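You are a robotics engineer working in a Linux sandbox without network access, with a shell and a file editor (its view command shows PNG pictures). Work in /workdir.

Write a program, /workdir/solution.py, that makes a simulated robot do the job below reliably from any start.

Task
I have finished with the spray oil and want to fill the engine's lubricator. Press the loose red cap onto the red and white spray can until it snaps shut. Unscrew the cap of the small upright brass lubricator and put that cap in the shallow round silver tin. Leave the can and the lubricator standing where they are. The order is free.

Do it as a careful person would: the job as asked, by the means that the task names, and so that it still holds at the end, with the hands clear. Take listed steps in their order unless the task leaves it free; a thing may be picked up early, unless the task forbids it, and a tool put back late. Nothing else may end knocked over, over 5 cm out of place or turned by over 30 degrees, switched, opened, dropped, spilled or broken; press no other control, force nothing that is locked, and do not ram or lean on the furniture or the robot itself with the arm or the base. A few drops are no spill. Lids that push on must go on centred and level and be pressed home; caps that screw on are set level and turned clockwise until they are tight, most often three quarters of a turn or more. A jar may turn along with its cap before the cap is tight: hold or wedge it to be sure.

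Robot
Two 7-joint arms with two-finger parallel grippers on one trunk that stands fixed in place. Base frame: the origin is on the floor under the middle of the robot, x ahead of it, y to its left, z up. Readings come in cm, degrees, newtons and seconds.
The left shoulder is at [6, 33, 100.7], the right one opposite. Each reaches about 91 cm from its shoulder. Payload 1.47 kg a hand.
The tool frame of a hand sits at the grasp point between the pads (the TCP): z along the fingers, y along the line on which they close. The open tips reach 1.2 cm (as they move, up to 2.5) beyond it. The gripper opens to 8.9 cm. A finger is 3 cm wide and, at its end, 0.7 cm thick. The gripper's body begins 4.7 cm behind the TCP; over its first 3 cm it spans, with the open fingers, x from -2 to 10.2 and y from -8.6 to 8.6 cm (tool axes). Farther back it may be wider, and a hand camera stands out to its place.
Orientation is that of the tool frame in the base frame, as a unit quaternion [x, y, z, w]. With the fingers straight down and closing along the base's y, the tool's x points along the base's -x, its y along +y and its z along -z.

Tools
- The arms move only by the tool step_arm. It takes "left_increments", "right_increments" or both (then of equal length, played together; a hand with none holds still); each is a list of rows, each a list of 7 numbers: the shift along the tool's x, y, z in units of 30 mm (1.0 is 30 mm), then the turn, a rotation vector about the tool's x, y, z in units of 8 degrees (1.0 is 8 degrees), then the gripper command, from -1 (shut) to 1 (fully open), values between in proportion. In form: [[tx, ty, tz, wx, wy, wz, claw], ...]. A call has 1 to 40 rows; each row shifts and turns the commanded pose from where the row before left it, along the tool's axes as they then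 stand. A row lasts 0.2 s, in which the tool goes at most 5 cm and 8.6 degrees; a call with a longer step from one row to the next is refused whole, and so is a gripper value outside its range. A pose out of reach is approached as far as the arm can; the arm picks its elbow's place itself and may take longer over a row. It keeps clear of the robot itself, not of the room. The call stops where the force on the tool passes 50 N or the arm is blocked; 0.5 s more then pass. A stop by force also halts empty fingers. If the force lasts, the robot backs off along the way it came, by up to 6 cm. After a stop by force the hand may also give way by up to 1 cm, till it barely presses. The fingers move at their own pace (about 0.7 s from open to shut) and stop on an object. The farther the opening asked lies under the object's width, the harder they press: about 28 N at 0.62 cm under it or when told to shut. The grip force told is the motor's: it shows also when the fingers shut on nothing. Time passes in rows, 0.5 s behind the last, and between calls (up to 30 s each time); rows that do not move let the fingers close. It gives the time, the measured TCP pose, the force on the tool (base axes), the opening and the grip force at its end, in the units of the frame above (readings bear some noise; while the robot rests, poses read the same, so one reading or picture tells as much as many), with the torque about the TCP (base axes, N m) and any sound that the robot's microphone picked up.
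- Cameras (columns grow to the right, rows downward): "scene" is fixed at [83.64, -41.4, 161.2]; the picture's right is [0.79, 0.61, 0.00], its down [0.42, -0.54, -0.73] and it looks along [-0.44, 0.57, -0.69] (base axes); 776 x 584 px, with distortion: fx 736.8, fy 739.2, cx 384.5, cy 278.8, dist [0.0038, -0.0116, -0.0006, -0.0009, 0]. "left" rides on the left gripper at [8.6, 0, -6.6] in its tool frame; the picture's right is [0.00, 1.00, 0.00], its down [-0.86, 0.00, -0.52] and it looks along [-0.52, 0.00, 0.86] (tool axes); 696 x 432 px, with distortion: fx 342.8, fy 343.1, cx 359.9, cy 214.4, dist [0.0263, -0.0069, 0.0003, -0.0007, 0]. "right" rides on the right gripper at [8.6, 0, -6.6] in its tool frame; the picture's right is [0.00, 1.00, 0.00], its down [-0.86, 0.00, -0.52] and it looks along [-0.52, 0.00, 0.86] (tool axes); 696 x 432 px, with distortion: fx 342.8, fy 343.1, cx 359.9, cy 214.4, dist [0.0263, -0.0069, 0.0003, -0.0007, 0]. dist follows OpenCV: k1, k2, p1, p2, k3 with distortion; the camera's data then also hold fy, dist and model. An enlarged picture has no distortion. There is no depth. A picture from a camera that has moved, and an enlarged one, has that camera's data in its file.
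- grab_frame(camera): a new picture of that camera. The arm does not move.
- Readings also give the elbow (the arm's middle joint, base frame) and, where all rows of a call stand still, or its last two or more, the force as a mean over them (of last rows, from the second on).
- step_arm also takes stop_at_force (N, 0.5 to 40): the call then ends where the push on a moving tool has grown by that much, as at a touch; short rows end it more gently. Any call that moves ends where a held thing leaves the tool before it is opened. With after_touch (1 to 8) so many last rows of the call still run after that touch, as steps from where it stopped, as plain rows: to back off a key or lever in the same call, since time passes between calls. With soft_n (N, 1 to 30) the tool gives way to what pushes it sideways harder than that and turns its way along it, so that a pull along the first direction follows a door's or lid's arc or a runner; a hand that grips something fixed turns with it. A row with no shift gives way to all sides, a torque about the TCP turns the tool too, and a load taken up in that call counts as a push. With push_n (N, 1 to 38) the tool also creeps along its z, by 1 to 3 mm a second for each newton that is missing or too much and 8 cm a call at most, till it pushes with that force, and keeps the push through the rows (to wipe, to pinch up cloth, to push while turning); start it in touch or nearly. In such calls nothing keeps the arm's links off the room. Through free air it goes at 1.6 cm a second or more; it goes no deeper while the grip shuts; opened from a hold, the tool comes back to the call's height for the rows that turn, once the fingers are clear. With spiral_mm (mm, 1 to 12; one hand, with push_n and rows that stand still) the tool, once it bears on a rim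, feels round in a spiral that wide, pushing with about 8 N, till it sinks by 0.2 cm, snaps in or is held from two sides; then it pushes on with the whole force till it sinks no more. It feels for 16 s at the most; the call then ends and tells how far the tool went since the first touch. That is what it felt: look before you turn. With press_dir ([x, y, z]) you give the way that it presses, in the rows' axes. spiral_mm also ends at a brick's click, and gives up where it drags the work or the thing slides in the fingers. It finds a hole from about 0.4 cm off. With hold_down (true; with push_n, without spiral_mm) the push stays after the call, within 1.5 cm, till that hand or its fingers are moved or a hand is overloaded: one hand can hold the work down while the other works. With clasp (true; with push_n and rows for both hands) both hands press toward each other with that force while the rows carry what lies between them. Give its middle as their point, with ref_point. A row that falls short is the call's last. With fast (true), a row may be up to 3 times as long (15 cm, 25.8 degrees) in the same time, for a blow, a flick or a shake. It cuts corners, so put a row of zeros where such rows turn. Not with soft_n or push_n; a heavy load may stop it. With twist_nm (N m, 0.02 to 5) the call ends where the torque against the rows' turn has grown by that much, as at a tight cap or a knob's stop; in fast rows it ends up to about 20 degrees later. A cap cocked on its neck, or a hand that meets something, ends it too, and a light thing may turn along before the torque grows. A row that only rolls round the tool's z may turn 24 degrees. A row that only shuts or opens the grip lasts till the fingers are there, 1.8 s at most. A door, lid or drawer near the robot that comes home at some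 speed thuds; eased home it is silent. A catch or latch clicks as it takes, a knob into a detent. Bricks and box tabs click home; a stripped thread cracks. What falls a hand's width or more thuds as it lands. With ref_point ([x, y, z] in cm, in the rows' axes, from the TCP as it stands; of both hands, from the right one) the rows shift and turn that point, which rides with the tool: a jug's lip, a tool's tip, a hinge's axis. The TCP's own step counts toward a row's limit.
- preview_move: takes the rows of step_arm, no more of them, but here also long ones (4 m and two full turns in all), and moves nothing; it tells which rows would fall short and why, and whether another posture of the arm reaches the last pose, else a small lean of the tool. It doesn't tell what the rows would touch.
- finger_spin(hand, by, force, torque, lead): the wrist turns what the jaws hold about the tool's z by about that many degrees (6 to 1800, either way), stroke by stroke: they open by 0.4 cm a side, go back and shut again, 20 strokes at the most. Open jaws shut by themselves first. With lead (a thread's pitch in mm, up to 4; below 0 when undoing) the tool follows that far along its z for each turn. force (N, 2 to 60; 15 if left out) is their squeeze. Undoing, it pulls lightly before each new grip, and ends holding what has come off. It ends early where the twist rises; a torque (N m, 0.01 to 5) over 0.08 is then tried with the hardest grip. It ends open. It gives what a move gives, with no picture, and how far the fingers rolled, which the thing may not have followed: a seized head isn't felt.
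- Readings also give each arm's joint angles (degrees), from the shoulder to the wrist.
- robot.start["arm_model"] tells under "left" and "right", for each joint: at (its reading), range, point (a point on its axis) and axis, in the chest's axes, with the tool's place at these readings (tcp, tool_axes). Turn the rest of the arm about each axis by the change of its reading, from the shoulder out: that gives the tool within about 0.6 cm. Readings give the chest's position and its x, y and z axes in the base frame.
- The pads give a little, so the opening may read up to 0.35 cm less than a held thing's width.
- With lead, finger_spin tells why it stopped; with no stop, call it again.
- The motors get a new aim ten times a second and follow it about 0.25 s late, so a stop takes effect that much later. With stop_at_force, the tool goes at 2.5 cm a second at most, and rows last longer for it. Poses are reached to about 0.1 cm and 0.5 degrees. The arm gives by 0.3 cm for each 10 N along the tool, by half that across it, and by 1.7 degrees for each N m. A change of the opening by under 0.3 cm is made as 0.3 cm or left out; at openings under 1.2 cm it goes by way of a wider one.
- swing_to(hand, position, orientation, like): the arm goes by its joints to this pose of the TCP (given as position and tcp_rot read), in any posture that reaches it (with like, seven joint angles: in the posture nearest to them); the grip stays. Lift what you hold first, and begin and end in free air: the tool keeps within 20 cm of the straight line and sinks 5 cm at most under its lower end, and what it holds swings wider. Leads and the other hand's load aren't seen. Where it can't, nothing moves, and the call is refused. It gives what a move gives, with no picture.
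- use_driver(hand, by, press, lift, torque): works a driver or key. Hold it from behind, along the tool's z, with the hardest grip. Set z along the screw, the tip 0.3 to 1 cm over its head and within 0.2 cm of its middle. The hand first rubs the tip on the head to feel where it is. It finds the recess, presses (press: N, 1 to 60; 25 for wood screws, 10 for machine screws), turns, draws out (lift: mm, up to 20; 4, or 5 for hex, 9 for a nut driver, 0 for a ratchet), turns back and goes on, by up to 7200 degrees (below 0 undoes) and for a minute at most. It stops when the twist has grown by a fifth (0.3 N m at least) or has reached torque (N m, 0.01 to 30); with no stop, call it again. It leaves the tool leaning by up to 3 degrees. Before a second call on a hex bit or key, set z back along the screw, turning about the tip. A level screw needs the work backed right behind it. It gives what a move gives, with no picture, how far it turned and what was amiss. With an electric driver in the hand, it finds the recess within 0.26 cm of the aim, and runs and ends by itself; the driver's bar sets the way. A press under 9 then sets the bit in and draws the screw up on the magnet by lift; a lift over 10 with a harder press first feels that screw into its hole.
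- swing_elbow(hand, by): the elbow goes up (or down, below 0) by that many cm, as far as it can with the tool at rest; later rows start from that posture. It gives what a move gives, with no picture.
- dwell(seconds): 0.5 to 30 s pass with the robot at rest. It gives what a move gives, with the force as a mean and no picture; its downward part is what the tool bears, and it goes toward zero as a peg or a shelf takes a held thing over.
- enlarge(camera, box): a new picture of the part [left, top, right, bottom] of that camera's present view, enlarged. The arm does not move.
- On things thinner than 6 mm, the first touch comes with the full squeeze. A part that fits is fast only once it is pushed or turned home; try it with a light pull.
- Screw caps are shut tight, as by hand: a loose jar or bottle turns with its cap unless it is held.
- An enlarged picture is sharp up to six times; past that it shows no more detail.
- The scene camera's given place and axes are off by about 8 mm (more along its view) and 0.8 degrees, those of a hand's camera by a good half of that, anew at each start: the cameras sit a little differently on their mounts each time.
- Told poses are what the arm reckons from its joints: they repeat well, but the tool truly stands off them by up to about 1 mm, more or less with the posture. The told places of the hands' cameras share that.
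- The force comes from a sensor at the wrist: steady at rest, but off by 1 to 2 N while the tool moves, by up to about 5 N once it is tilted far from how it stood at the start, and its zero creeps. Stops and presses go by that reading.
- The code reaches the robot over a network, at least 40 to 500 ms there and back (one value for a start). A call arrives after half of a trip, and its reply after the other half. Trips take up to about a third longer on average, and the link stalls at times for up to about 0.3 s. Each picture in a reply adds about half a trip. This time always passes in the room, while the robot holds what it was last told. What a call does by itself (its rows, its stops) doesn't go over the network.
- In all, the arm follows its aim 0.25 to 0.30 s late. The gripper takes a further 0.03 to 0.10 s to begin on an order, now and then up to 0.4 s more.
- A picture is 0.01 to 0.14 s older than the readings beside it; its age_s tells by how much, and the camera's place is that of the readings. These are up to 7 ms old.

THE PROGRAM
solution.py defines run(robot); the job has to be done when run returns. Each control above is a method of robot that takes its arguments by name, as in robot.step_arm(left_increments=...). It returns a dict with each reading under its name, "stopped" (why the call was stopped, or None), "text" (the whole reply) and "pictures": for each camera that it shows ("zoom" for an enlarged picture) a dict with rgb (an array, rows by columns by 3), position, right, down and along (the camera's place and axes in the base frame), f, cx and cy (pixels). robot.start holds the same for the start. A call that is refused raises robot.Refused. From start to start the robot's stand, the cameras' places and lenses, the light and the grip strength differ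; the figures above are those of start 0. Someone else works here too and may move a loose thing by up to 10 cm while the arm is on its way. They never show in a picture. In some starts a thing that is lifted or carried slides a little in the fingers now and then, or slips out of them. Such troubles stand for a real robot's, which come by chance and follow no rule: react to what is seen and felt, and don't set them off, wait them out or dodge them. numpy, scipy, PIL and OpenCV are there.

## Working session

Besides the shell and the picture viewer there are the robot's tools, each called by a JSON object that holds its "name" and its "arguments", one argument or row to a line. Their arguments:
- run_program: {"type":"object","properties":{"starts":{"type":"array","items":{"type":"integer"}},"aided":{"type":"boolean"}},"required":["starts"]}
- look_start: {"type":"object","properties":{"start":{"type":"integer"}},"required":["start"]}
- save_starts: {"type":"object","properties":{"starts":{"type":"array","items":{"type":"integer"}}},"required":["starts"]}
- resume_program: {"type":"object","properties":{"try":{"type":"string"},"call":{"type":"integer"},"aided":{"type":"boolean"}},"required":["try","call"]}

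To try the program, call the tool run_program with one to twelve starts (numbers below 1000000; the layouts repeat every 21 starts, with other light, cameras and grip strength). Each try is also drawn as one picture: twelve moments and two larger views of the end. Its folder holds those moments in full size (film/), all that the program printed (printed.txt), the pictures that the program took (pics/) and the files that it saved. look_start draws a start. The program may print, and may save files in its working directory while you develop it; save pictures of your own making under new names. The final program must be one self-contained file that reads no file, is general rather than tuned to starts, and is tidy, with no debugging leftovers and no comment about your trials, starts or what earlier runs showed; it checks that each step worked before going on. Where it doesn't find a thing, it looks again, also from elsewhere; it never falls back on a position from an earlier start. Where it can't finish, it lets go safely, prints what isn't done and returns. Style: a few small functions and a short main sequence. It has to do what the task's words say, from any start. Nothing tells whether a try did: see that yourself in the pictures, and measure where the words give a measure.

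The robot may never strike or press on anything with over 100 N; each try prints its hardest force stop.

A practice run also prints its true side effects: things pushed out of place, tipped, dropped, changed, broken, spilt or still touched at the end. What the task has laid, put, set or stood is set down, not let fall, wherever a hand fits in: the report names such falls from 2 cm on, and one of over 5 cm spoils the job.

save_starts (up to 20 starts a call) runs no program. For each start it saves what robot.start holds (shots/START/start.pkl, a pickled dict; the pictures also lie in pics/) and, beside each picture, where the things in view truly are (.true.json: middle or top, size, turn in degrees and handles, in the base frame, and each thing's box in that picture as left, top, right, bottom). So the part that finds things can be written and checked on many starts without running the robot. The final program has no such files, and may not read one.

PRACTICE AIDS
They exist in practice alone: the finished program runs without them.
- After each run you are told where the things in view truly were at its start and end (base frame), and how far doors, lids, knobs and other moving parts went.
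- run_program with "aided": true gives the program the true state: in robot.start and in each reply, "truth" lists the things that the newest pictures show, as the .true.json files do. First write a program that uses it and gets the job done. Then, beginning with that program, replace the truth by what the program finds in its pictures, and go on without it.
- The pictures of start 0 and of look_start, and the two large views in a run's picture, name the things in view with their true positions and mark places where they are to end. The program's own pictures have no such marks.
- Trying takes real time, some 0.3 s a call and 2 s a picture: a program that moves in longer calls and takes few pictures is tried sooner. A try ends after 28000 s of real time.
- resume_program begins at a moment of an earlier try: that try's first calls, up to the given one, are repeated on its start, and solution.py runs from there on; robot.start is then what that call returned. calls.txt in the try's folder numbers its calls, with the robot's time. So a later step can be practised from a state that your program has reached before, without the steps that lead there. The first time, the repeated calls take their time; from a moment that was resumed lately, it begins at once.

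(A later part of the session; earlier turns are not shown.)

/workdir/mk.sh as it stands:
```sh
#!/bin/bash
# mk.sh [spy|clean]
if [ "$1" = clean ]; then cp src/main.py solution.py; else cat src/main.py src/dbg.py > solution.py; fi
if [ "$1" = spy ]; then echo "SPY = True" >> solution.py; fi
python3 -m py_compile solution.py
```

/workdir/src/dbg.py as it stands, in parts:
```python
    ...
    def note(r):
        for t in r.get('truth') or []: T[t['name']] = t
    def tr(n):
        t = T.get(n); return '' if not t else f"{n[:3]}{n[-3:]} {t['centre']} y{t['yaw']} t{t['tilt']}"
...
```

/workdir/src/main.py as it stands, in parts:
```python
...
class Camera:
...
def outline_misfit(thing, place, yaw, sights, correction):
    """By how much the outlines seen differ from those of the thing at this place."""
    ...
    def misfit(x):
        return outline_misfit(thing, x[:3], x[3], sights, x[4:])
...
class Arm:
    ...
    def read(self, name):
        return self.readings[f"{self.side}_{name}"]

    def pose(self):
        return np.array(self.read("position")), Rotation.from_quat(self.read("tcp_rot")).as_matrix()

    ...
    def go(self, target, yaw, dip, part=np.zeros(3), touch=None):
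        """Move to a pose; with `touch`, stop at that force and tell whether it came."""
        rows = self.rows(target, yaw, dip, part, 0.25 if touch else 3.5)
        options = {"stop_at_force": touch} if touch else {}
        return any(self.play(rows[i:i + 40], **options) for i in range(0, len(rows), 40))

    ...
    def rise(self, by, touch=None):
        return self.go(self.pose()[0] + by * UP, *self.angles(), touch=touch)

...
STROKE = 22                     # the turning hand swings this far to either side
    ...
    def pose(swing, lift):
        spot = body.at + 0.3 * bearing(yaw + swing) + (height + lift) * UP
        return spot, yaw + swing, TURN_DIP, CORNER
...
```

View /workdir/m.png

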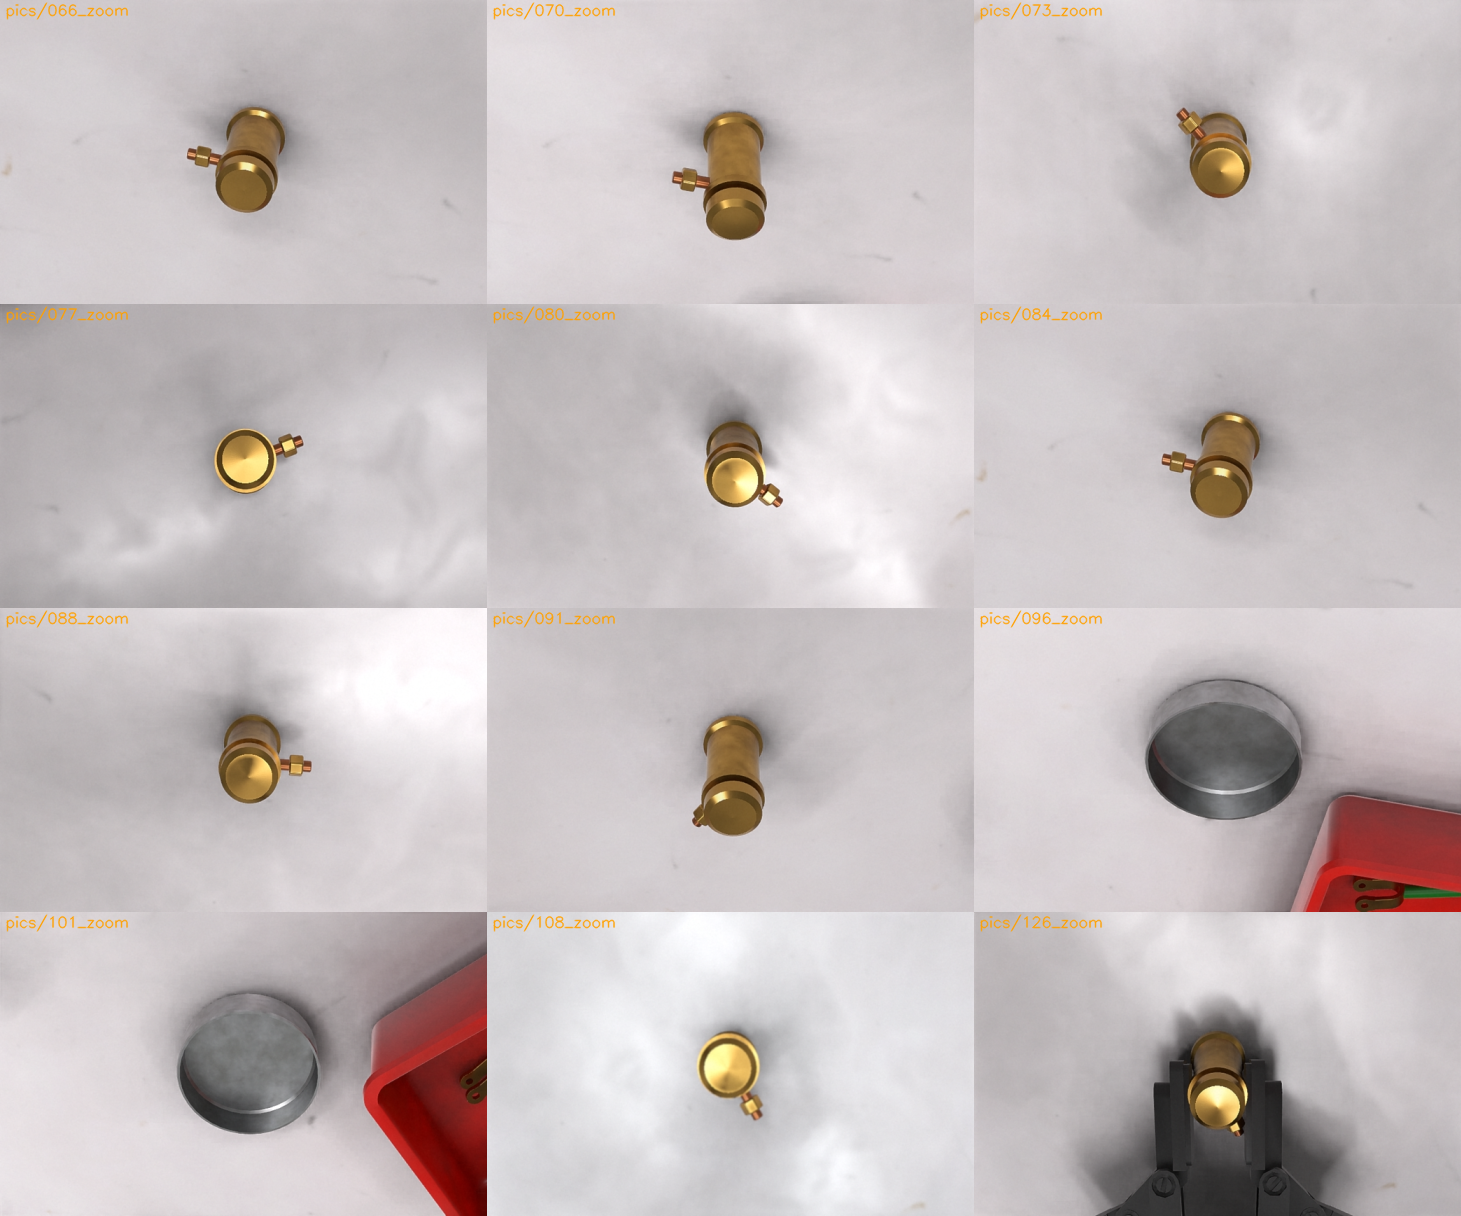

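```bash
cd /workdir; cat > dev/ed.py <<'E'
class Ed:
    def __init__(s,f='src/main.py'): s.f=f; s.s=open(f).read()
    def rep(s,a,b):
        assert s.s.count(a)==1,(s.s.count(a),a); s.s=s.s.replace(a,b)
    def between(s,a,b,new):
        i=s.s.index(a); j=s.s.index(b,i) if b else len(s.s); s.s=s.s[:i]+new+s.s[j:]
    def save(s): open(s.f,'w').write(s.s)
E
python3 - <<'E'
import sys; sys.path.insert(0,'dev'); from ed import Ed
e=Ed()
e.between("    def misfit(x):","    left = misfit(best)",'''    def misfit(x):
        return outline_misfit(thing, x[:3], x[3], sights, x[4:])

    def solve(guess):
        return least_squares(lambda x: np.r_[misfit(x) / 0.1, (x - guess) / doubt], guess,
                             x_scale=doubt, loss="soft_l1", max_nfev=25)
    doubt = np.r_[10, 10, height_doubt, 300, [camera_doubt] * 6]
    best = min((solve(np.r_[place, yaw, correction]) for yaw in yaws), key=lambda s: s.cost).x
''')
e.rep("range(0, 360, 15)","range(0, 360, 72)")
e.rep("    arm.rise(-0.4)\n","    arm.rise(-0.8)\n")
e.rep("""        arm.go(*pose(-STROKE, 0), touch=4)
""","""        arm.go(*pose(-STROKE, 0))
""")
e.rep("""        if not arm.go(*pose(STROKE, 1.5), touch=4):
            arm.rise(3)
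            return
""","""        if comes_loose(arm):
            arm.rise(3)
            return
""")
e.rep('''def unscrew(arm''','''def comes_loose(arm):
    """Pull lightly upward: a cap that is off its thread follows and takes no force."""
    for _ in range(3):
        force = arm.read("force")[2]
        arm.rise(0.5)
        if arm.read("force")[2] < force - 2:
            return False
    return True


def unscrew(arm''')
e.save()
E
./mk.sh spy
```

```text
(no output)
```

{"name": "run_program", "arguments": {
  "starts": [0],
  "aided": true
}}

```text
start 0: the program ran to its end; ended at 373 s after 361 calls; force stops 0; side effects: none; picture: runs/016_start0/film.png
truly, at the start (base frame, cm): penetrating oil can middle [57.5, -5.0, 96.1], turned -90.0 degrees; brass lubricator middle [57.5, 14.4, 89.7], turned -90.0 degrees; lid middle [59.0, -17.0, 90.3], turned -90.0 degrees; lubricator cap middle [57.5, 15.0, 91.8], turned -90.0 degrees
truly, at the end (base frame, cm): penetrating oil can middle [57.5, -5.1, 96.1], turned -90.0 degrees; brass lubricator middle [57.6, 14.6, 89.7], turned -96.0 degrees; lid middle [57.5, -5.1, 103.3], turned -90.0 degrees; lubricator cap middle [69.3, 20.8, 88.6], turned 39.0 degrees
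```

```bash
cd /workdir; sed -i 's/(.unscrew., .hold_lubricator., .lay_in_tin.)/("unscrew", "hold_lubricator", "lay_in_tin", "comes_loose")/' src/dbg.py; awk '/hold_lub/{f=1} f' $(ls -d runs/016*)/log.txt | grep -v " locate \| find " | sed 's/ snap//; s/unscrew/U/; s/comes_loose/PULL/; s/J7 [-0-9]* *//' | cut -c1-200 | awk 'NR<30 || /PULL/ || NR>95'
```

```text
131 hold_lubricator r n1 [ 36.57 -27.61 117.75] [165.  90.] F[-0.4, -0.4, 0.1] Mz0.0 g4.45 | o F[0.3, 0.3, 0.1] g8.87 z115.91 brator [57.5, 14.4, 89.7] y-90.0 t0 lubcap [57.5, 15.0, 91.8] y-90.0 t0
   measure lubricator [1.0] True [57.37 15.1  88.19] 270 misfit 0.027
139 hold_lubricator r n9 [ 57.99  16.2  114.04] [62. 23.] F[-0.2, 0.1, 0.6] Mz-0.04 g4.45 | o F[0.2, -0.1, 0.2] g8.87 z115.91 brator [57.5, 14.4, 89.7] y-90.0 t0 lubcap [57.5, 15.0, 91.8] y-90.0 t0
141 hold_lubricator r n6 [57.94 16.13 95.93] [62. 23.] F[-0.1, 0.0, 0.1] Mz-0.02 g4.45 | o F[0.1, 0.2, 0.0] g8.87 z115.91 brator [57.5, 14.4, 89.7] y-90.0 t0 lubcap [57.5, 15.0, 91.8] y-90.0 t0
146 hold_lubricator r n23 [57.97 16.2  90.86] [61. 23.] F[0.1, 0.3, 1.0] Mz-0.02 g4.45 STOP stopped in row 22 (right hand): the force on the tool change | o F[0.0, 0.2, -0.2] g8.87 z115.9 brator [57.5
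147 hold_lubricator r n1 [57.89 16.2  90.98] [62. 23.] F[0.0, 0.0, -0.1] Mz-0.02 g4.45 | o F[0.0, 0.2, -0.2] g8.87 z115.9 brator [57.5, 14.4, 89.7] y-90.0 t0 lubcap [57.5, 15.0, 91.8] y-90.0 t0
148 hold_lubricator r n1 [57.91 16.21 91.01] [62. 23.] F[-0.5, 0.0, 0.3] Mz-0.03 g2.18 | o F[0.0, 0.1, -0.1] g8.87 z115.9 brator [57.4, 14.5, 89.7] y-96.0 t0 lubcap [57.4, 15.1, 91.8] y-96.0 t0
149 hold_lubricator r n1 [57.96 16.26 91.  ] [62. 22.] F[-1.0, -1.2, 9.1] Mz0.01 g2.18 | o F[0.1, 0.2, -0.1] g8.87 z115.92 brator [57.4, 14.6, 89.7] y-96.0 t1 lubcap [57.5, 15.1, 91.8] y-96.0 t1
150 U l n1 [ 45.5   36.   113.22] [420. 100.] F[0.1, 0.3, -0.1] Mz0.01 g3.2 | o F[-0.9, -1.2, 9.1] g2.18 z90.51 brator [57.4, 14.6, 89.7] y-96.0 t1 lubcap [57.5, 15.1, 91.8] y-96.0 t1
   measure lubricator [1.0] True [57.64 15.07 87.98] 265 misfit 0.031
155 U l n6 [ 57.83  15.3  108.38] [400. 120.] F[0.4, 0.3, 0.0] Mz0.01 g3.2 | o F[-0.1, -0.5, 8.5] g2.18 z90.51 brator [57.4, 14.6, 89.7] y-96.0 t1 lubcap [57.5, 15.1, 91.8] y-96.0 t1
156 U l n1 [ 57.81  15.29 108.39] [400. 120.] F[0.4, 0.4, 0.1] Mz0.01 g3.2 | o F[-0.6, -1.0, 8.9] g2.18 z90.51 brator [57.5, 14.6, 89.7] y-96.0 t1 lubcap [57.5, 15.1, 91.8] y-96.0 t1
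158 U l n5 [57.82 15.29 92.5 ] [399. 120.] F[0.3, 0.4, -0.1] Mz0.02 g3.2 | o F[-0.9, -0.9, 9.4] g2.18 z90.51 brator [57.5, 14.6, 89.7] y-96.0 t1 lubcap [57.5, 15.1, 91.8] y-96.0 t1
159 U l n1 [57.88 15.26 91.48] [399. 120.] F[-0.1, -0.1, 0.0] Mz0.03 g3.2 | o F[-0.3, -0.5, 8.8] g2.18 z90.51 brator [57.5, 14.6, 89.7] y-96.0 t1 lubcap [57.5, 15.1, 91.8] y-96.0 t1
160 U l n1 [57.92 15.35 91.46] [399. 120.] F[-0.7, 1.5, 0.1] Mz0.01 g2.01 | o F[0.0, -1.0, 8.7] g2.18 z90.49 brator [57.5, 14.6, 89.7] y-96.0 t1 lubcap [57.5, 15.1, 91.8] y-96.0 t1
162 U l n7 [57.67 15.42 91.49] [444. 120.] F[0.1, 3.2, -0.1] Mz0.0 g2.01 | o F[1.1, -1.6, 8.3] g2.18 z90.48 brator [57.6, 14.5, 89.7] y-96.0 t1 lubcap [57.6, 15.0, 91.8] y-51.0 t1
163 PULL l n1 [57.62 15.31 94.45] [444. 120.] F[1.9, 2.8, -9.2] Mz-0.02 g2.01 
164 U l n1 [57.58 15.4  91.52] [444. 120.] F[0.4, 0.3, -0.2] Mz-0.01 g3.2 | o F[-1.4, -2.3, 9.3] g2.18 z90.48 brator [57.5, 14.5, 89.7] y-96.0 t1 lubcap [57.6, 15.0, 91.8] y-51.0 t1
166 U l n7 [57.94 15.22 92.93] [399. 120.] F[0.3, 0.0, -0.1] Mz0.0 g3.2 | o F[-1.5, -2.1, 9.2] g2.18 z90.48 brator [57.5, 14.5, 89.7] y-96.0 t1 lubcap [57.6, 15.0, 91.8] y-51.0 t1
167 U l n1 [57.87 15.22 92.54] [399. 120.] F[0.3, 0.4, 0.3] Mz0.02 g3.2 | o F[-1.2, -2.1, 9.4] g2.18 z90.48 brator [57.5, 14.5, 89.7] y-96.0 t1 lubcap [57.6, 15.1, 91.8] y-51.0 t1
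168 U l n1 [57.88 15.25 91.42] [400. 120.] F[0.4, 0.6, 0.4] Mz0.03 g3.2 | o F[-1.1, -1.8, 9.2] g2.18 z90.51 brator [57.5, 14.5, 89.7] y-96.0 t1 lubcap [57.6, 15.1, 91.8] y-51.0 t1
170 U l n1 [57.87 15.27 91.48] [400. 120.] F[0.6, 0.6, 1.4] Mz0.02 g2.01 | o F[-0.6, -1.5, 8.9] g2.18 z90.51 brator [57.6, 14.5, 89.7] y-96.0 t1 lubcap [57.6, 15.1, 91.8] y-51.0 t1
172 U l n7 [57.63 15.38 91.49] [443. 120.] F[2.3, -0.2, 2.5] Mz0.0 g2.01 | o F[-0.7, -1.5, 9.1] g2.18 z90.51 brator [57.6, 14.5, 89.7] y-96.0 t1 lubcap [57.6, 15.1, 91.8] y-7.0 t1
173 PULL l n1 [57.56 15.35 94.45] [443. 120.] F[1.9, 1.3, -7.3] Mz-0.01 g2.01 
175 U l n1 [57.59 15.39 91.53] [443. 120.] F[0.4, 0.3, -0.2] Mz0.0 g3.2 | o F[-0.8, -1.3, 8.8] g2.18 z90.5 brator [57.5, 14.6, 89.7] y-96.0 t1 lubcap [57.6, 15.1, 91.8] y-7.0 t1
177 U l n7 [57.91 15.28 92.82] [400. 120.] F[0.2, 0.1, -0.2] Mz0.02 g3.2 | o F[-1.0, -1.2, 9.1] g2.18 z90.5 brator [57.5, 14.6, 89.7] y-96.0 t1 lubcap [57.6, 15.1, 91.8] y-7.0 t1
178 U l n1 [57.81 15.19 92.54] [400. 120.] F[0.2, -0.2, 0.4] Mz-0.01 g3.2 | o F[-0.3, -0.9, 8.5] g2.18 z90.5 brator [57.5, 14.6, 89.7] y-96.0 t1 lubcap [57.6, 15.1, 91.8] y-7.0 t1
179 U l n1 [57.9  15.27 91.43] [399. 120.] F[-0.1, 0.0, -0.1] Mz0.03 g3.2 | o F[-1.0, -1.2, 9.0] g2.18 z90.5 brator [57.5, 14.6, 89.7] y-96.0 t1 lubcap [57.6, 15.1, 91.8] y-7.0 t1
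180 U l n1 [57.89 15.28 91.47] [399. 120.] F[0.4, 1.1, 1.4] Mz0.02 g2.01 | o F[-0.3, -1.2, 8.7] g2.18 z90.5 brator [57.6, 14.5, 89.7] y-96.0 t1 lubcap [57.6, 15.1, 91.8] y-7.0 t1
183 PULL l n1 [57.61 15.3  94.43] [444. 120.] F[1.7, 1.4, -8.5] Mz0.0 g2.01 
193 PULL l n1 [57.65 15.26 94.5 ] [444. 120.] F[-1.1, -0.9, -4.9] Mz-0.01 g2.01 
203 PULL l n1 [57.63 15.29 94.49] [444. 120.] F[1.7, 0.4, -5.7] Mz-0.01 g2.01 
214 PULL l n1 [57.64 15.27 94.48] [443. 120.] F[1.5, 1.1, -8.0] Mz0.0 g2.01 
223 PULL l n1 [57.62 15.29 94.46] [444. 120.] F[1.5, -0.2, -5.6] Mz-0.02 g2.01 
233 PULL l n1 [57.63 15.29 94.48] [443. 120.] F[1.4, 0.9, -8.0] Mz0.0 g2.01 
243 PULL l n1 [57.59 15.32 94.49] [443. 120.] F[2.1, 1.1, -7.9] Mz0.0 g2.01 
253 PULL l n1 [57.6  15.31 94.48] [443. 120.] F[1.6, 1.8, -7.7] Mz-0.03 g2.01 
263 PULL l n1 [57.61 15.27 94.46] [443. 120.] F[1.7, 1.8, -7.8] Mz-0.03 g2.01 
273 PULL l n1 [57.61 15.27 94.44] [443. 120.] F[1.8, 0.8, -8.3] Mz-0.03 g2.01 
277 U l n7 [57.89 15.4  92.9 ] [400. 120.] F[0.5, 0.2, 0.2] Mz0.01 g3.16 | o F[-0.1, -0.7, 9.0] g2.18 z90.49 brator [57.6, 14.5, 89.7] y-96.0 t1 lubcap [57.6, 15.1, 91.9] y75.0 t1
278 U l n1 [57.92 15.12 92.44] [400. 120.] F[0.5, 0.4, -0.1] Mz0.01 g3.16 | o F[0.1, -0.6, 8.9] g2.18 z90.49 brator [57.6, 14.6, 89.7] y-96.0 t1 lubcap [57.6, 15.1, 91.9] y75.0 t1
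279 U l n1 [57.75 15.29 91.46] [399. 120.] F[0.4, 0.2, 0.2] Mz0.01 g3.16 | o F[0.1, -0.7, 8.8] g2.18 z90.49 brator [57.6, 14.6, 89.7] y-96.0 t1 lubcap [57.6, 15.1, 91.9] y75.0 t1
280 U l n1 [57.86 15.35 91.52] [399. 120.] F[1.4, -1.1, 1.0] Mz0.01 g2.01 | o F[-0.1, -0.3, 8.8] g2.18 z90.51 brator [57.5, 14.6, 89.7] y-96.0 t1 lubcap [57.6, 15.1, 91.9] y75.0 t1
282 U l n7 [57.64 15.44 91.53] [444. 120.] F[-1.2, 1.2, 3.1] Mz-0.01 g2.01 | o F[0.9, -0.2, 8.3] g2.18 z90.5 brator [57.6, 14.6, 89.7] y-96.0 t1 lubcap [57.6, 15.1, 91.9] y120.0 t1
283 PULL l n1 [57.63 15.35 94.49] [444. 120.] F[1.0, 1.8, -8.4] Mz-0.01 g2.01 
284 U l n1 [57.62 15.42 91.57] [444. 120.] F[0.5, 0.2, -0.2] Mz-0.03 g3.2 | o F[0.0, -1.2, 9.0] g2.18 z90.49 brator [57.6, 14.5, 89.7] y-96.0 t1 lubcap [57.6, 15.0, 91.9] y119.0 t1
287 U l n7 [57.94 15.23 92.91] [399. 120.] F[0.8, 0.1, 0.1] Mz-0.01 g3.2 | o F[0.1, -0.9, 8.9] g2.18 z90.49 brator [57.6, 14.5, 89.7] y-96.0 t1 lubcap [57.6, 15.0, 91.9] y119.0 t1
288 U l n1 [57.82 15.13 92.45] [399. 120.] F[0.7, -0.1, 0.0] Mz-0.02 g3.2 | o F[-0.1, -1.1, 9.1] g2.18 z90.49 brator [57.6, 14.5, 89.7] y-96.0 t1 lubcap [57.6, 15.1, 91.9] y119.0 t1
288 U l n1 [57.86 15.36 91.4 ] [399. 120.] F[0.4, -0.4, -0.2] Mz-0.02 g3.2 | o F[-0.3, -1.3, 9.1] g2.18 z90.49 brator [57.6, 14.5, 89.7] y-96.0 t1 lubcap [57.6, 15.1, 91.9] y119.0 t1
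290 U l n1 [57.89 15.32 91.42] [399. 120.] F[1.0, 0.1, -0.3] Mz0.01 g2.01 | o F[0.0, -0.6, 8.8] g2.18 z90.5 brator [57.5, 14.6, 89.7] y-96.0 t1 lubcap [57.6, 15.1, 91.9] y119.0 t1
292 U l n7 [57.69 15.42 91.46] [443. 120.] F[-0.3, 1.9, -0.2] Mz-0.03 g2.01 | o F[1.1, -0.5, 8.4] g2.18 z90.49 brator [57.6, 14.5, 89.7] y-96.0 t1 lubcap [57.6, 15.1, 91.9] y163.0 t1
293 PULL l n1 [57.61 15.34 94.45] [443. 120.] F[2.1, 1.6, -10.2] Mz-0.04 g2.01 
294 U l n1 [57.63 15.39 91.58] [443. 120.] F[0.7, 0.1, -0.2] Mz-0.04 g3.16 | o F[-0.4, -1.2, 8.9] g2.18 z90.49 brator [57.5, 14.5, 89.7] y-96.0 t1 lubcap [57.6, 15.1, 91.9] y163.0 t1
296 U l n7 [57.9  15.27 92.92] [399. 120.] F[0.5, 0.4, -0.5] Mz0.02 g3.16 | o F[-0.1, -0.9, 8.7] g2.18 z90.49 brator [57.5, 14.5, 89.7] y-96.0 t1 lubcap [57.6, 15.1, 91.9] y163.0 t1
297 U l n1 [57.87 15.27 92.42] [400. 120.] F[0.5, 0.4, -0.4] Mz0.01 g3.2 | o F[-0.2, -0.6, 8.6] g2.18 z90.49 brator [57.5, 14.5, 89.7] y-96.0 t1 lubcap [57.6, 15.1, 91.9] y163.0 t1
298 U l n1 [57.89 15.19 91.5 ] [399. 120.] F[0.7, 0.1, -0.2] Mz-0.01 g3.16 | o F[-0.7, -1.1, 9.3] g2.18 z90.49 brator [57.5, 14.5, 89.7] y-96.0 t1 lubcap [57.6, 15.1, 91.9] y163.0 t1
299 U l n1 [57.88 15.24 91.5 ] [400. 120.] F[0.0, 1.0, -0.1] Mz0.0 g2.01 | o F[-0.1, -1.0, 8.7] g2.18 z90.49 brator [57.6, 14.5, 89.7] y-96.0 t1 lubcap [57.6, 15.1, 91.9] y163.0 t1
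301 U l n7 [57.66 15.38 91.53] [443. 120.] F[0.3, 0.0, 2.7] Mz-0.03 g2.01 | o F[0.9, -0.8, 8.4] g2.18 z90.49 brator [57.6, 14.5, 89.7] y-96.0 t0 lubcap [57.6, 15.1, 91.9] y-153.0 t0
302 PULL l n1 [57.59 15.32 94.49] [443. 120.] F[2.1, 1.2, -7.5] Mz-0.04 g2.01 
304 U l n1 [57.6  15.41 91.57] [443. 120.] F[0.5, 0.1, -0.2] Mz-0.03 g3.2 | o F[-0.7, -1.0, 8.9] g2.18 z90.49 brator [57.5, 14.6, 89.7] y-96.0 t1 lubcap [57.5, 15.1, 91.9] y-153.0 t1
306 U l n7 [57.92 15.27 92.92] [400. 120.] F[0.4, 0.0, 0.0] Mz0.0 g3.2 | o F[-0.4, -0.5, 8.4] g2.18 z90.49 brator [57.5, 14.6, 89.7] y-96.0 t1 lubcap [57.5, 15.1, 91.9] y-153.0 t1
307 U l n1 [57.83 15.14 92.43] [399. 120.] F[0.7, 0.2, 0.1] Mz-0.01 g3.2 | o F[-0.7, -0.8, 8.7] g2.18 z90.49 brator [57.5, 14.6, 89.7] y-96.0 t1 lubcap [57.5, 15.1, 91.9] y-153.0 t1
308 U l n1 [57.84 15.34 91.47] [399. 120.] F[0.6, 0.1, 0.2] Mz0.0 g3.2 | o F[-0.6, -0.7, 8.5] g2.18 z90.49 brator [57.5, 14.6, 89.7] y-96.0 t1 lubcap [57.5, 15.1, 91.9] y-153.0 t1
309 U l n1 [57.84 15.33 91.49] [399. 120.] F[0.8, 0.2, 0.2] Mz0.0 g2.01 | o F[-0.6, -0.7, 8.5] g2.18 z90.49 brator [57.5, 14.6, 89.7] y-96.0 t1 lubcap [57.5, 15.1, 91.9] y-153.0 t1
311 U l n7 [57.68 15.42 91.48] [444. 120.] F[-1.6, 2.9, 1.8] Mz-0.06 g2.01 | o F[0.7, -0.8, 7.9] g2.18 z90.49 brator [57.6, 14.5, 89.7] y-96.0 t1 lubcap [57.6, 15.1, 91.9] y-109.0 t1
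312 PULL l n1 [57.68 15.29 94.44] [443. 120.] F[1.5, 2.6, -9.3] Mz-0.05 g2.01 
314 U l n1 [57.72 15.32 91.57] [443. 120.] F[1.1, 0.5, -0.1] Mz-0.07 g3.2 | o F[0.3, -1.7, 8.7] g2.18 z90.48 brator [57.6, 14.5, 89.7] y-96.0 t1 lubcap [57.6, 15.0, 91.9] y-109.0 t1
316 U l n7 [57.88 15.29 92.92] [399. 120.] F[0.9, 0.3, -0.2] Mz-0.01 g3.2 | o F[0.5, -1.3, 8.5] g2.18 z90.48 brator [57.6, 14.5, 89.7] y-96.0 t1 lubcap [57.6, 15.0, 91.9] y-109.0 t1
317 U l n1 [57.84 15.29 92.43] [399. 120.] F[0.9, 0.5, -0.1] Mz0.0 g3.2 | o F[0.2, -1.5, 8.6] g2.18 z90.48 brator [57.6, 14.5, 89.7] y-96.0 t1 lubcap [57.6, 15.0, 91.9] y-109.0 t1
318 U l n1 [57.91 15.18 91.5 ] [399. 120.] F[0.8, 0.2, 0.1] Mz-0.01 g3.2 | o F[0.1, -1.4, 8.7] g2.18 z90.48 brator [57.6, 14.5, 89.7] y-96.0 t1 lubcap [57.6, 15.0, 91.9] y-109.0 t1
319 U l n1 [57.9  15.22 91.51] [399. 120.] F[0.9, 0.4, 0.4] Mz0.0 g2.01 | o F[0.3, -1.3, 8.5] g2.18 z90.48 brator [57.6, 14.5, 89.7] y-96.0 t1 lubcap [57.6, 15.0, 91.9] y-109.0 t1
321 U l n7 [57.62 15.37 91.49] [444. 120.] F[1.2, -0.5, 2.5] Mz-0.05 g2.01 | o F[0.5, -0.9, 8.6] g2.18 z90.48 brator [57.6, 14.5, 89.7] y-96.0 t1 lubcap [57.6, 15.1, 91.9] y-65.0 t1
322 PULL l n1 [57.57 15.3  94.84] [444. 120.] F[0.8, 0.4, -0.5] Mz-0.05 g2.01 
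323 U l n1 [57.65 15.41 91.9 ] [444. 120.] F[1.0, 0.1, -0.2] Mz-0.07 g3.2 | o F[0.3, -1.1, 8.5] g2.18 z90.48 brator [57.6, 14.5, 89.7] y-96.0 t1 lubcap [57.6, 15.1, 91.9] y-65.0 t1
325 U l n7 [57.86 15.2  92.52] [399. 120.] F[0.6, 0.3, -0.1] Mz0.01 g3.2 | o F[-0.2, -1.2, 8.8] g2.18 z90.48 brator [57.6, 14.5, 89.7] y-96.0 t1 lubcap [57.6, 15.1, 91.9] y-65.0 t1
326 U l n1 [57.87 15.29 91.46] [400. 120.] F[1.0, 0.3, -0.2] Mz-0.01 g3.2 | o F[0.3, -1.0, 8.7] g2.18 z90.48 brator [57.6, 14.5, 89.7] y-96.0 t1 lubcap [57.6, 15.1, 91.9] y-65.0 t1
327 U l n1 [57.84 15.29 91.46] [400. 120.] F[0.9, 0.0, 0.6] Mz0.0 g2.01 | o F[0.2, -0.8, 8.5] g2.18 z90.48 brator [57.6, 14.5, 89.7] y-96.0 t1 lubcap [57.6, 15.1, 91.9] y-65.0 t0
329 U l n7 [57.65 15.41 91.48] [443. 120.] F[0.9, 0.4, -0.1] Mz-0.05 g2.01 | o F[0.3, -0.7, 8.4] g2.18 z90.48 brator [57.6, 14.6, 89.7] y-96.0 t1 lubcap [57.6, 15.1, 91.9] y-21.0 t1
330 PULL l n1 [57.63 15.33 94.87] [443. 120.] F[1.0, 0.2, -0.4] Mz-0.05 g2.01 
331 PULL l n1 [57.69 15.28 95.42] [443. 120.] F[0.8, 0.4, -0.6] Mz-0.05 g2.01 
332 PULL l n1 [57.64 15.27 95.96] [443. 120.] F[1.0, 0.3, -0.4] Mz-0.07 g2.01 
333 U l n1 [57.57 15.38 96.01] [443. 120.] F[0.8, 0.1, -0.1] Mz-0.05 g2.01 | o F[0.9, -0.3, 8.4] g2.18 z90.49 brator [57.6, 14.6, 89.7] y-96.0 t1 lubcap [57.5, 15.1, 96.5] y-21.0 t1
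335 open_the_lubricator l n4 [ 57.59  15.31 110.92] [443. 120.] F[1.0, 0.2, -0.3] Mz-0.04 g2.01 
337 open_the_lubricator l n11 [ 64.84  24.37 111.06] [505. 108.] F[0.6, -0.1, -0.5] Mz0.0 g2.01 
339 let_go r n1 [56.68 13.73 90.48] [61. 22.] F[0.3, -0.2, 0.4] Mz0.04 g4.22 
341 let_go r n6 [ 56.62  13.82 110.39] [61. 23.] F[0.3, 0.0, 0.3] Mz0.02 g4.22 
346 open_the_lubricator r n25 [ 37.97 -27.97 120.01] [165.  90.] F[-0.3, 0.2, 0.3] Mz-0.01 g4.22 
   measure tin [0.84] True [69.65 20.86 87.98] 0 misfit 0.031
350 lay_in_tin l n5 [68.96 21.28 92.02] [505. 108.] F[0.7, 0.0, -0.6] Mz-0.01 g2.01 | o F[0.2, 0.0, -0.4] g4.22 z120.03 brator [57.6, 14.6, 89.7] y-96.0 t0 lubcap [69.3, 21.0, 92.3] y41.0 t12
354 lay_in_tin l n17 [69.01 21.19 88.37] [505. 108.] F[0.8, 0.0, 0.1] Mz-0.01 g2.01 STOP stopped in row 17 (left hand): the force on the tool changed  | o F[0.2, 0.0, -0.4] g4.22 z120.03 brator [57.6,
355 lay_in_tin l n1 [69.01 21.19 88.37] [504. 108.] F[0.7, -0.2, -0.4] Mz-0.01 g2.58 | o F[0.3, -0.2, -0.4] g4.22 z120.03 brator [57.6, 14.6, 89.7] y-96.0 t0 lubcap [69.3, 20.8, 88.6] y39.0 t0
356 lay_in_tin l n2 [68.97 21.16 92.32] [505. 108.] F[0.9, -0.2, -0.3] Mz0.0 g2.58 | o F[0.3, 0.0, -0.4] g4.22 z120.02 brator [57.6, 14.6, 89.7] y-96.0 t0 lubcap [69.3, 20.8, 88.6] y39.0 t0
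358 let_go l n1 [69.57 20.77 95.19] [505. 108.] F[1.0, 0.0, -0.5] Mz-0.01 g4.59 
359 let_go l n5 [ 69.59  20.81 111.  ] [505. 108.] F[0.6, 0.1, -0.6] Mz-0.01 g4.59 
368 run l n40 [ 42.67  26.83 118.53] [241.  92.] F[0.4, 0.3, -0.5] Mz0.01 g4.59 
370 run l n7 [ 37.92  27.83 119.92] [195.  90.] F[0.4, 0.2, -0.3] Mz0.0 g4.59 
371 let_go r n1 [ 38.02 -27.97 120.01] [165.  90.] F[0.1, 0.1, 0.2] Mz0.0 g6.19 
372 let_go r n1 [ 38.01 -27.97 120.02] [165.  90.] F[0.0, 0.1, 0.2] Mz0.0 g6.19 
373 run r n1 [ 38.03 -28.   120.23] [165.  90.] F[0.3, 0.1, -0.1] Mz0.0 g6.19 
```

```bash
cd /workdir; python3 - <<'E'
import sys; sys.path.insert(0,'dev'); from ed import Ed
e=Ed()
e.between("def comes_loose","def unscrew",'''def comes_loose(arm, unloaded):
    """Pull lightly upward: a cap that is off its thread follows and takes no force."""
    for _ in range(4):
        arm.rise(0.4)
        if arm.read("force")[2] < unloaded - 2.5:
            return False
    return True


''')
e.rep("""        arm.go(*pose(-STROKE, 0))
""","""        unloaded = arm.read("force")[2]
        arm.go(*pose(-STROKE, 0))
""")
e.rep("comes_loose(arm):","comes_loose(arm, unloaded):")
e.save()
e=Ed('src/dbg.py')
e.rep("            x = ''\n","            x = ''\n            if robot.start.get('truth') and w in ('pick_red_cap', 'press_red_cap_on') and s.claw < 0:\n                note(robot.grab_frame(camera='right')); x = tr('lid') + ' ' + tr('penetrating oil can') + f\" rel {np.array(T['lid']['centre']) - p}\"\n")
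e.save()
E
./mk.sh
```

```text
(no output)
```

{"name": "run_program", "arguments": {
  "starts": [1,2,4,6,13,14],
  "aided": true
}}

```text
start 1: the program ran to its end; ended at 450 s after 241 calls; force stops 0; side effects: none; picture: runs/017_start1/film.png
truly, at the start (base frame, cm): penetrating oil can middle [57.5, 0.0, 96.1], turned -90.0 degrees; brass lubricator middle [57.5, 19.4, 89.7], turned -90.0 degrees; lid middle [59.0, -12.0, 90.3], turned -90.0 degrees; lubricator cap middle [57.5, 20.0, 91.8], turned -90.0 degrees
truly, at the end (base frame, cm): penetrating oil can middle [57.4, 0.0, 96.1], turned -90.0 degrees; brass lubricator middle [57.6, 19.7, 89.7], turned -97.0 degrees; lid middle [57.4, 0.0, 103.3], turned -91.0 degrees; lubricator cap middle [69.2, 26.2, 88.6], turned -8.0 degrees; nut tin middle [69.6, 25.9, 88.8], turned -90.0 degrees

start 2: the program ran to its end; ended at 182 s after 104 calls; force stops 0; side effects: none; picture: runs/017_start2/film.png
truly, at the start (base frame, cm): penetrating oil can middle [62.5, -5.0, 96.1], turned -90.0 degrees; brass lubricator middle [62.5, 14.4, 89.7], turned -90.0 degrees; lubricator cap middle [62.5, 15.0, 91.8], turned -90.0 degrees
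truly, at the end (base frame, cm): penetrating oil can middle [62.5, -5.0, 96.1], turned -90.0 degrees; brass lubricator middle [62.5, 14.4, 89.7], turned -90.0 degrees; lid middle [62.5, -5.0, 103.3], turned -91.0 degrees; lubricator cap middle [62.5, 15.0, 91.8], turned -90.0 degrees
truly, parts that move: pump strap liner turns from 0 (shut) to 360 (open) degrees: 0 at the start, 0 to 0 on the way, 0 at the end
Not done: open_the_lubricator: the tin cannot be measured

start 4: the program ran to its end; ended at 350 s after 242 calls; force stops 0; side effects: none; picture: runs/017_start4/film.png
truly, at the start (base frame, cm): penetrating oil can middle [57.5, 0.0, 96.1], turned -90.0 degrees; brass lubricator middle [57.5, 19.4, 89.7], turned -90.0 degrees; lid middle [59.0, -12.0, 90.3], turned -90.0 degrees; lubricator cap middle [57.5, 20.0, 91.8], turned -90.0 degrees
truly, at the end (base frame, cm): penetrating oil can middle [57.4, 0.0, 96.1], turned -90.0 degrees; brass lubricator middle [57.4, 19.8, 89.7], turned -98.0 degrees; lid middle [57.4, 0.0, 103.3], turned -91.0 degrees; lubricator cap middle [68.9, 26.2, 88.6], turned -5.0 degrees; nut tin middle [69.5, 25.9, 88.8], turned -91.0 degrees

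start 6: the program ran to its end; ended at 406 s after 239 calls; force stops 0; side effects: brass oiler/cap tipped; picture: runs/017_start6/film.png
truly, at the start (base frame, cm): penetrating oil can middle [57.5, -5.0, 96.1], turned -90.0 degrees; brass lubricator middle [57.5, 14.4, 89.7], turned -90.0 degrees; lid middle [59.0, -17.0, 90.3], turned -90.0 degrees; lubricator cap middle [57.5, 15.0, 91.8], turned -90.0 degrees
truly, at the end (base frame, cm): penetrating oil can middle [57.4, -5.1, 96.1], turned -90.0 degrees; brass lubricator middle [57.7, 14.7, 89.7], turned -98.0 degrees; lid middle [57.4, -5.1, 103.3], turned -91.0 degrees; lubricator cap middle [67.2, 22.2, 89.1], turned 114.0 degrees; nut tin middle [68.9, 21.3, 88.8], turned -89.0 degrees
Not done: open_the_lubricator: the tin has moved

start 13: the program ran to its end; ended at 193 s after 105 calls; force stops 0; side effects: none; picture: runs/017_start13/film.png
truly, at the start (base frame, cm): penetrating oil can middle [62.5, -5.0, 96.1], turned -90.0 degrees; brass lubricator middle [62.5, 14.4, 89.7], turned -90.0 degrees; lid middle [64.0, -17.0, 90.3], turned -90.0 degrees
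truly, at the end (base frame, cm): penetrating oil can middle [62.4, -5.2, 96.1], turned -91.0 degrees; brass lubricator middle [62.5, 14.4, 89.7], turned -90.0 degrees; lid middle [62.4, -5.2, 103.3], turned -91.0 degrees; lubricator cap middle [62.5, 15.0, 91.8], turned -90.0 degrees
Not done: open_the_lubricator: the tin cannot be measured

start 14: the program ran to its end; ended at 440 s after 269 calls; force stops 0; side effects: none; picture: runs/017_start14/film.png
truly, at the start (base frame, cm): penetrating oil can middle [57.5, 0.0, 96.1], turned -90.0 degrees; brass lubricator middle [57.5, 19.4, 89.7], turned -90.0 degrees; lid middle [59.0, -12.0, 90.3], turned -90.0 degrees; lubricator cap middle [57.5, 20.0, 91.8], turned -90.0 degrees
truly, at the end (base frame, cm): penetrating oil can middle [57.5, -0.1, 96.1], turned -90.0 degrees; brass lubricator middle [57.5, 19.4, 89.7], turned -90.0 degrees; lubricator cap middle [57.5, 20.0, 91.8], turned -90.0 degrees; lid middle [57.5, -0.1, 103.3], turned -91.0 degrees; nut tin middle [69.5, 26.0, 88.8], turned -90.0 degrees
truly, parts that move: pump strap liner turns from 0 (shut) to 360 (open) degrees: 0 at the start, 0 to 0 on the way, 0 at the end
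hold_lubricator: the lubricator cannot be measured
hold_lubricator: the lubricator cannot be measured
hold_lubricator: the lubricator cannot be measured
hold_lubricator: the lubricator cannot be measured
Not done: open_the_lubricator: the lubricator cannot be measured
```

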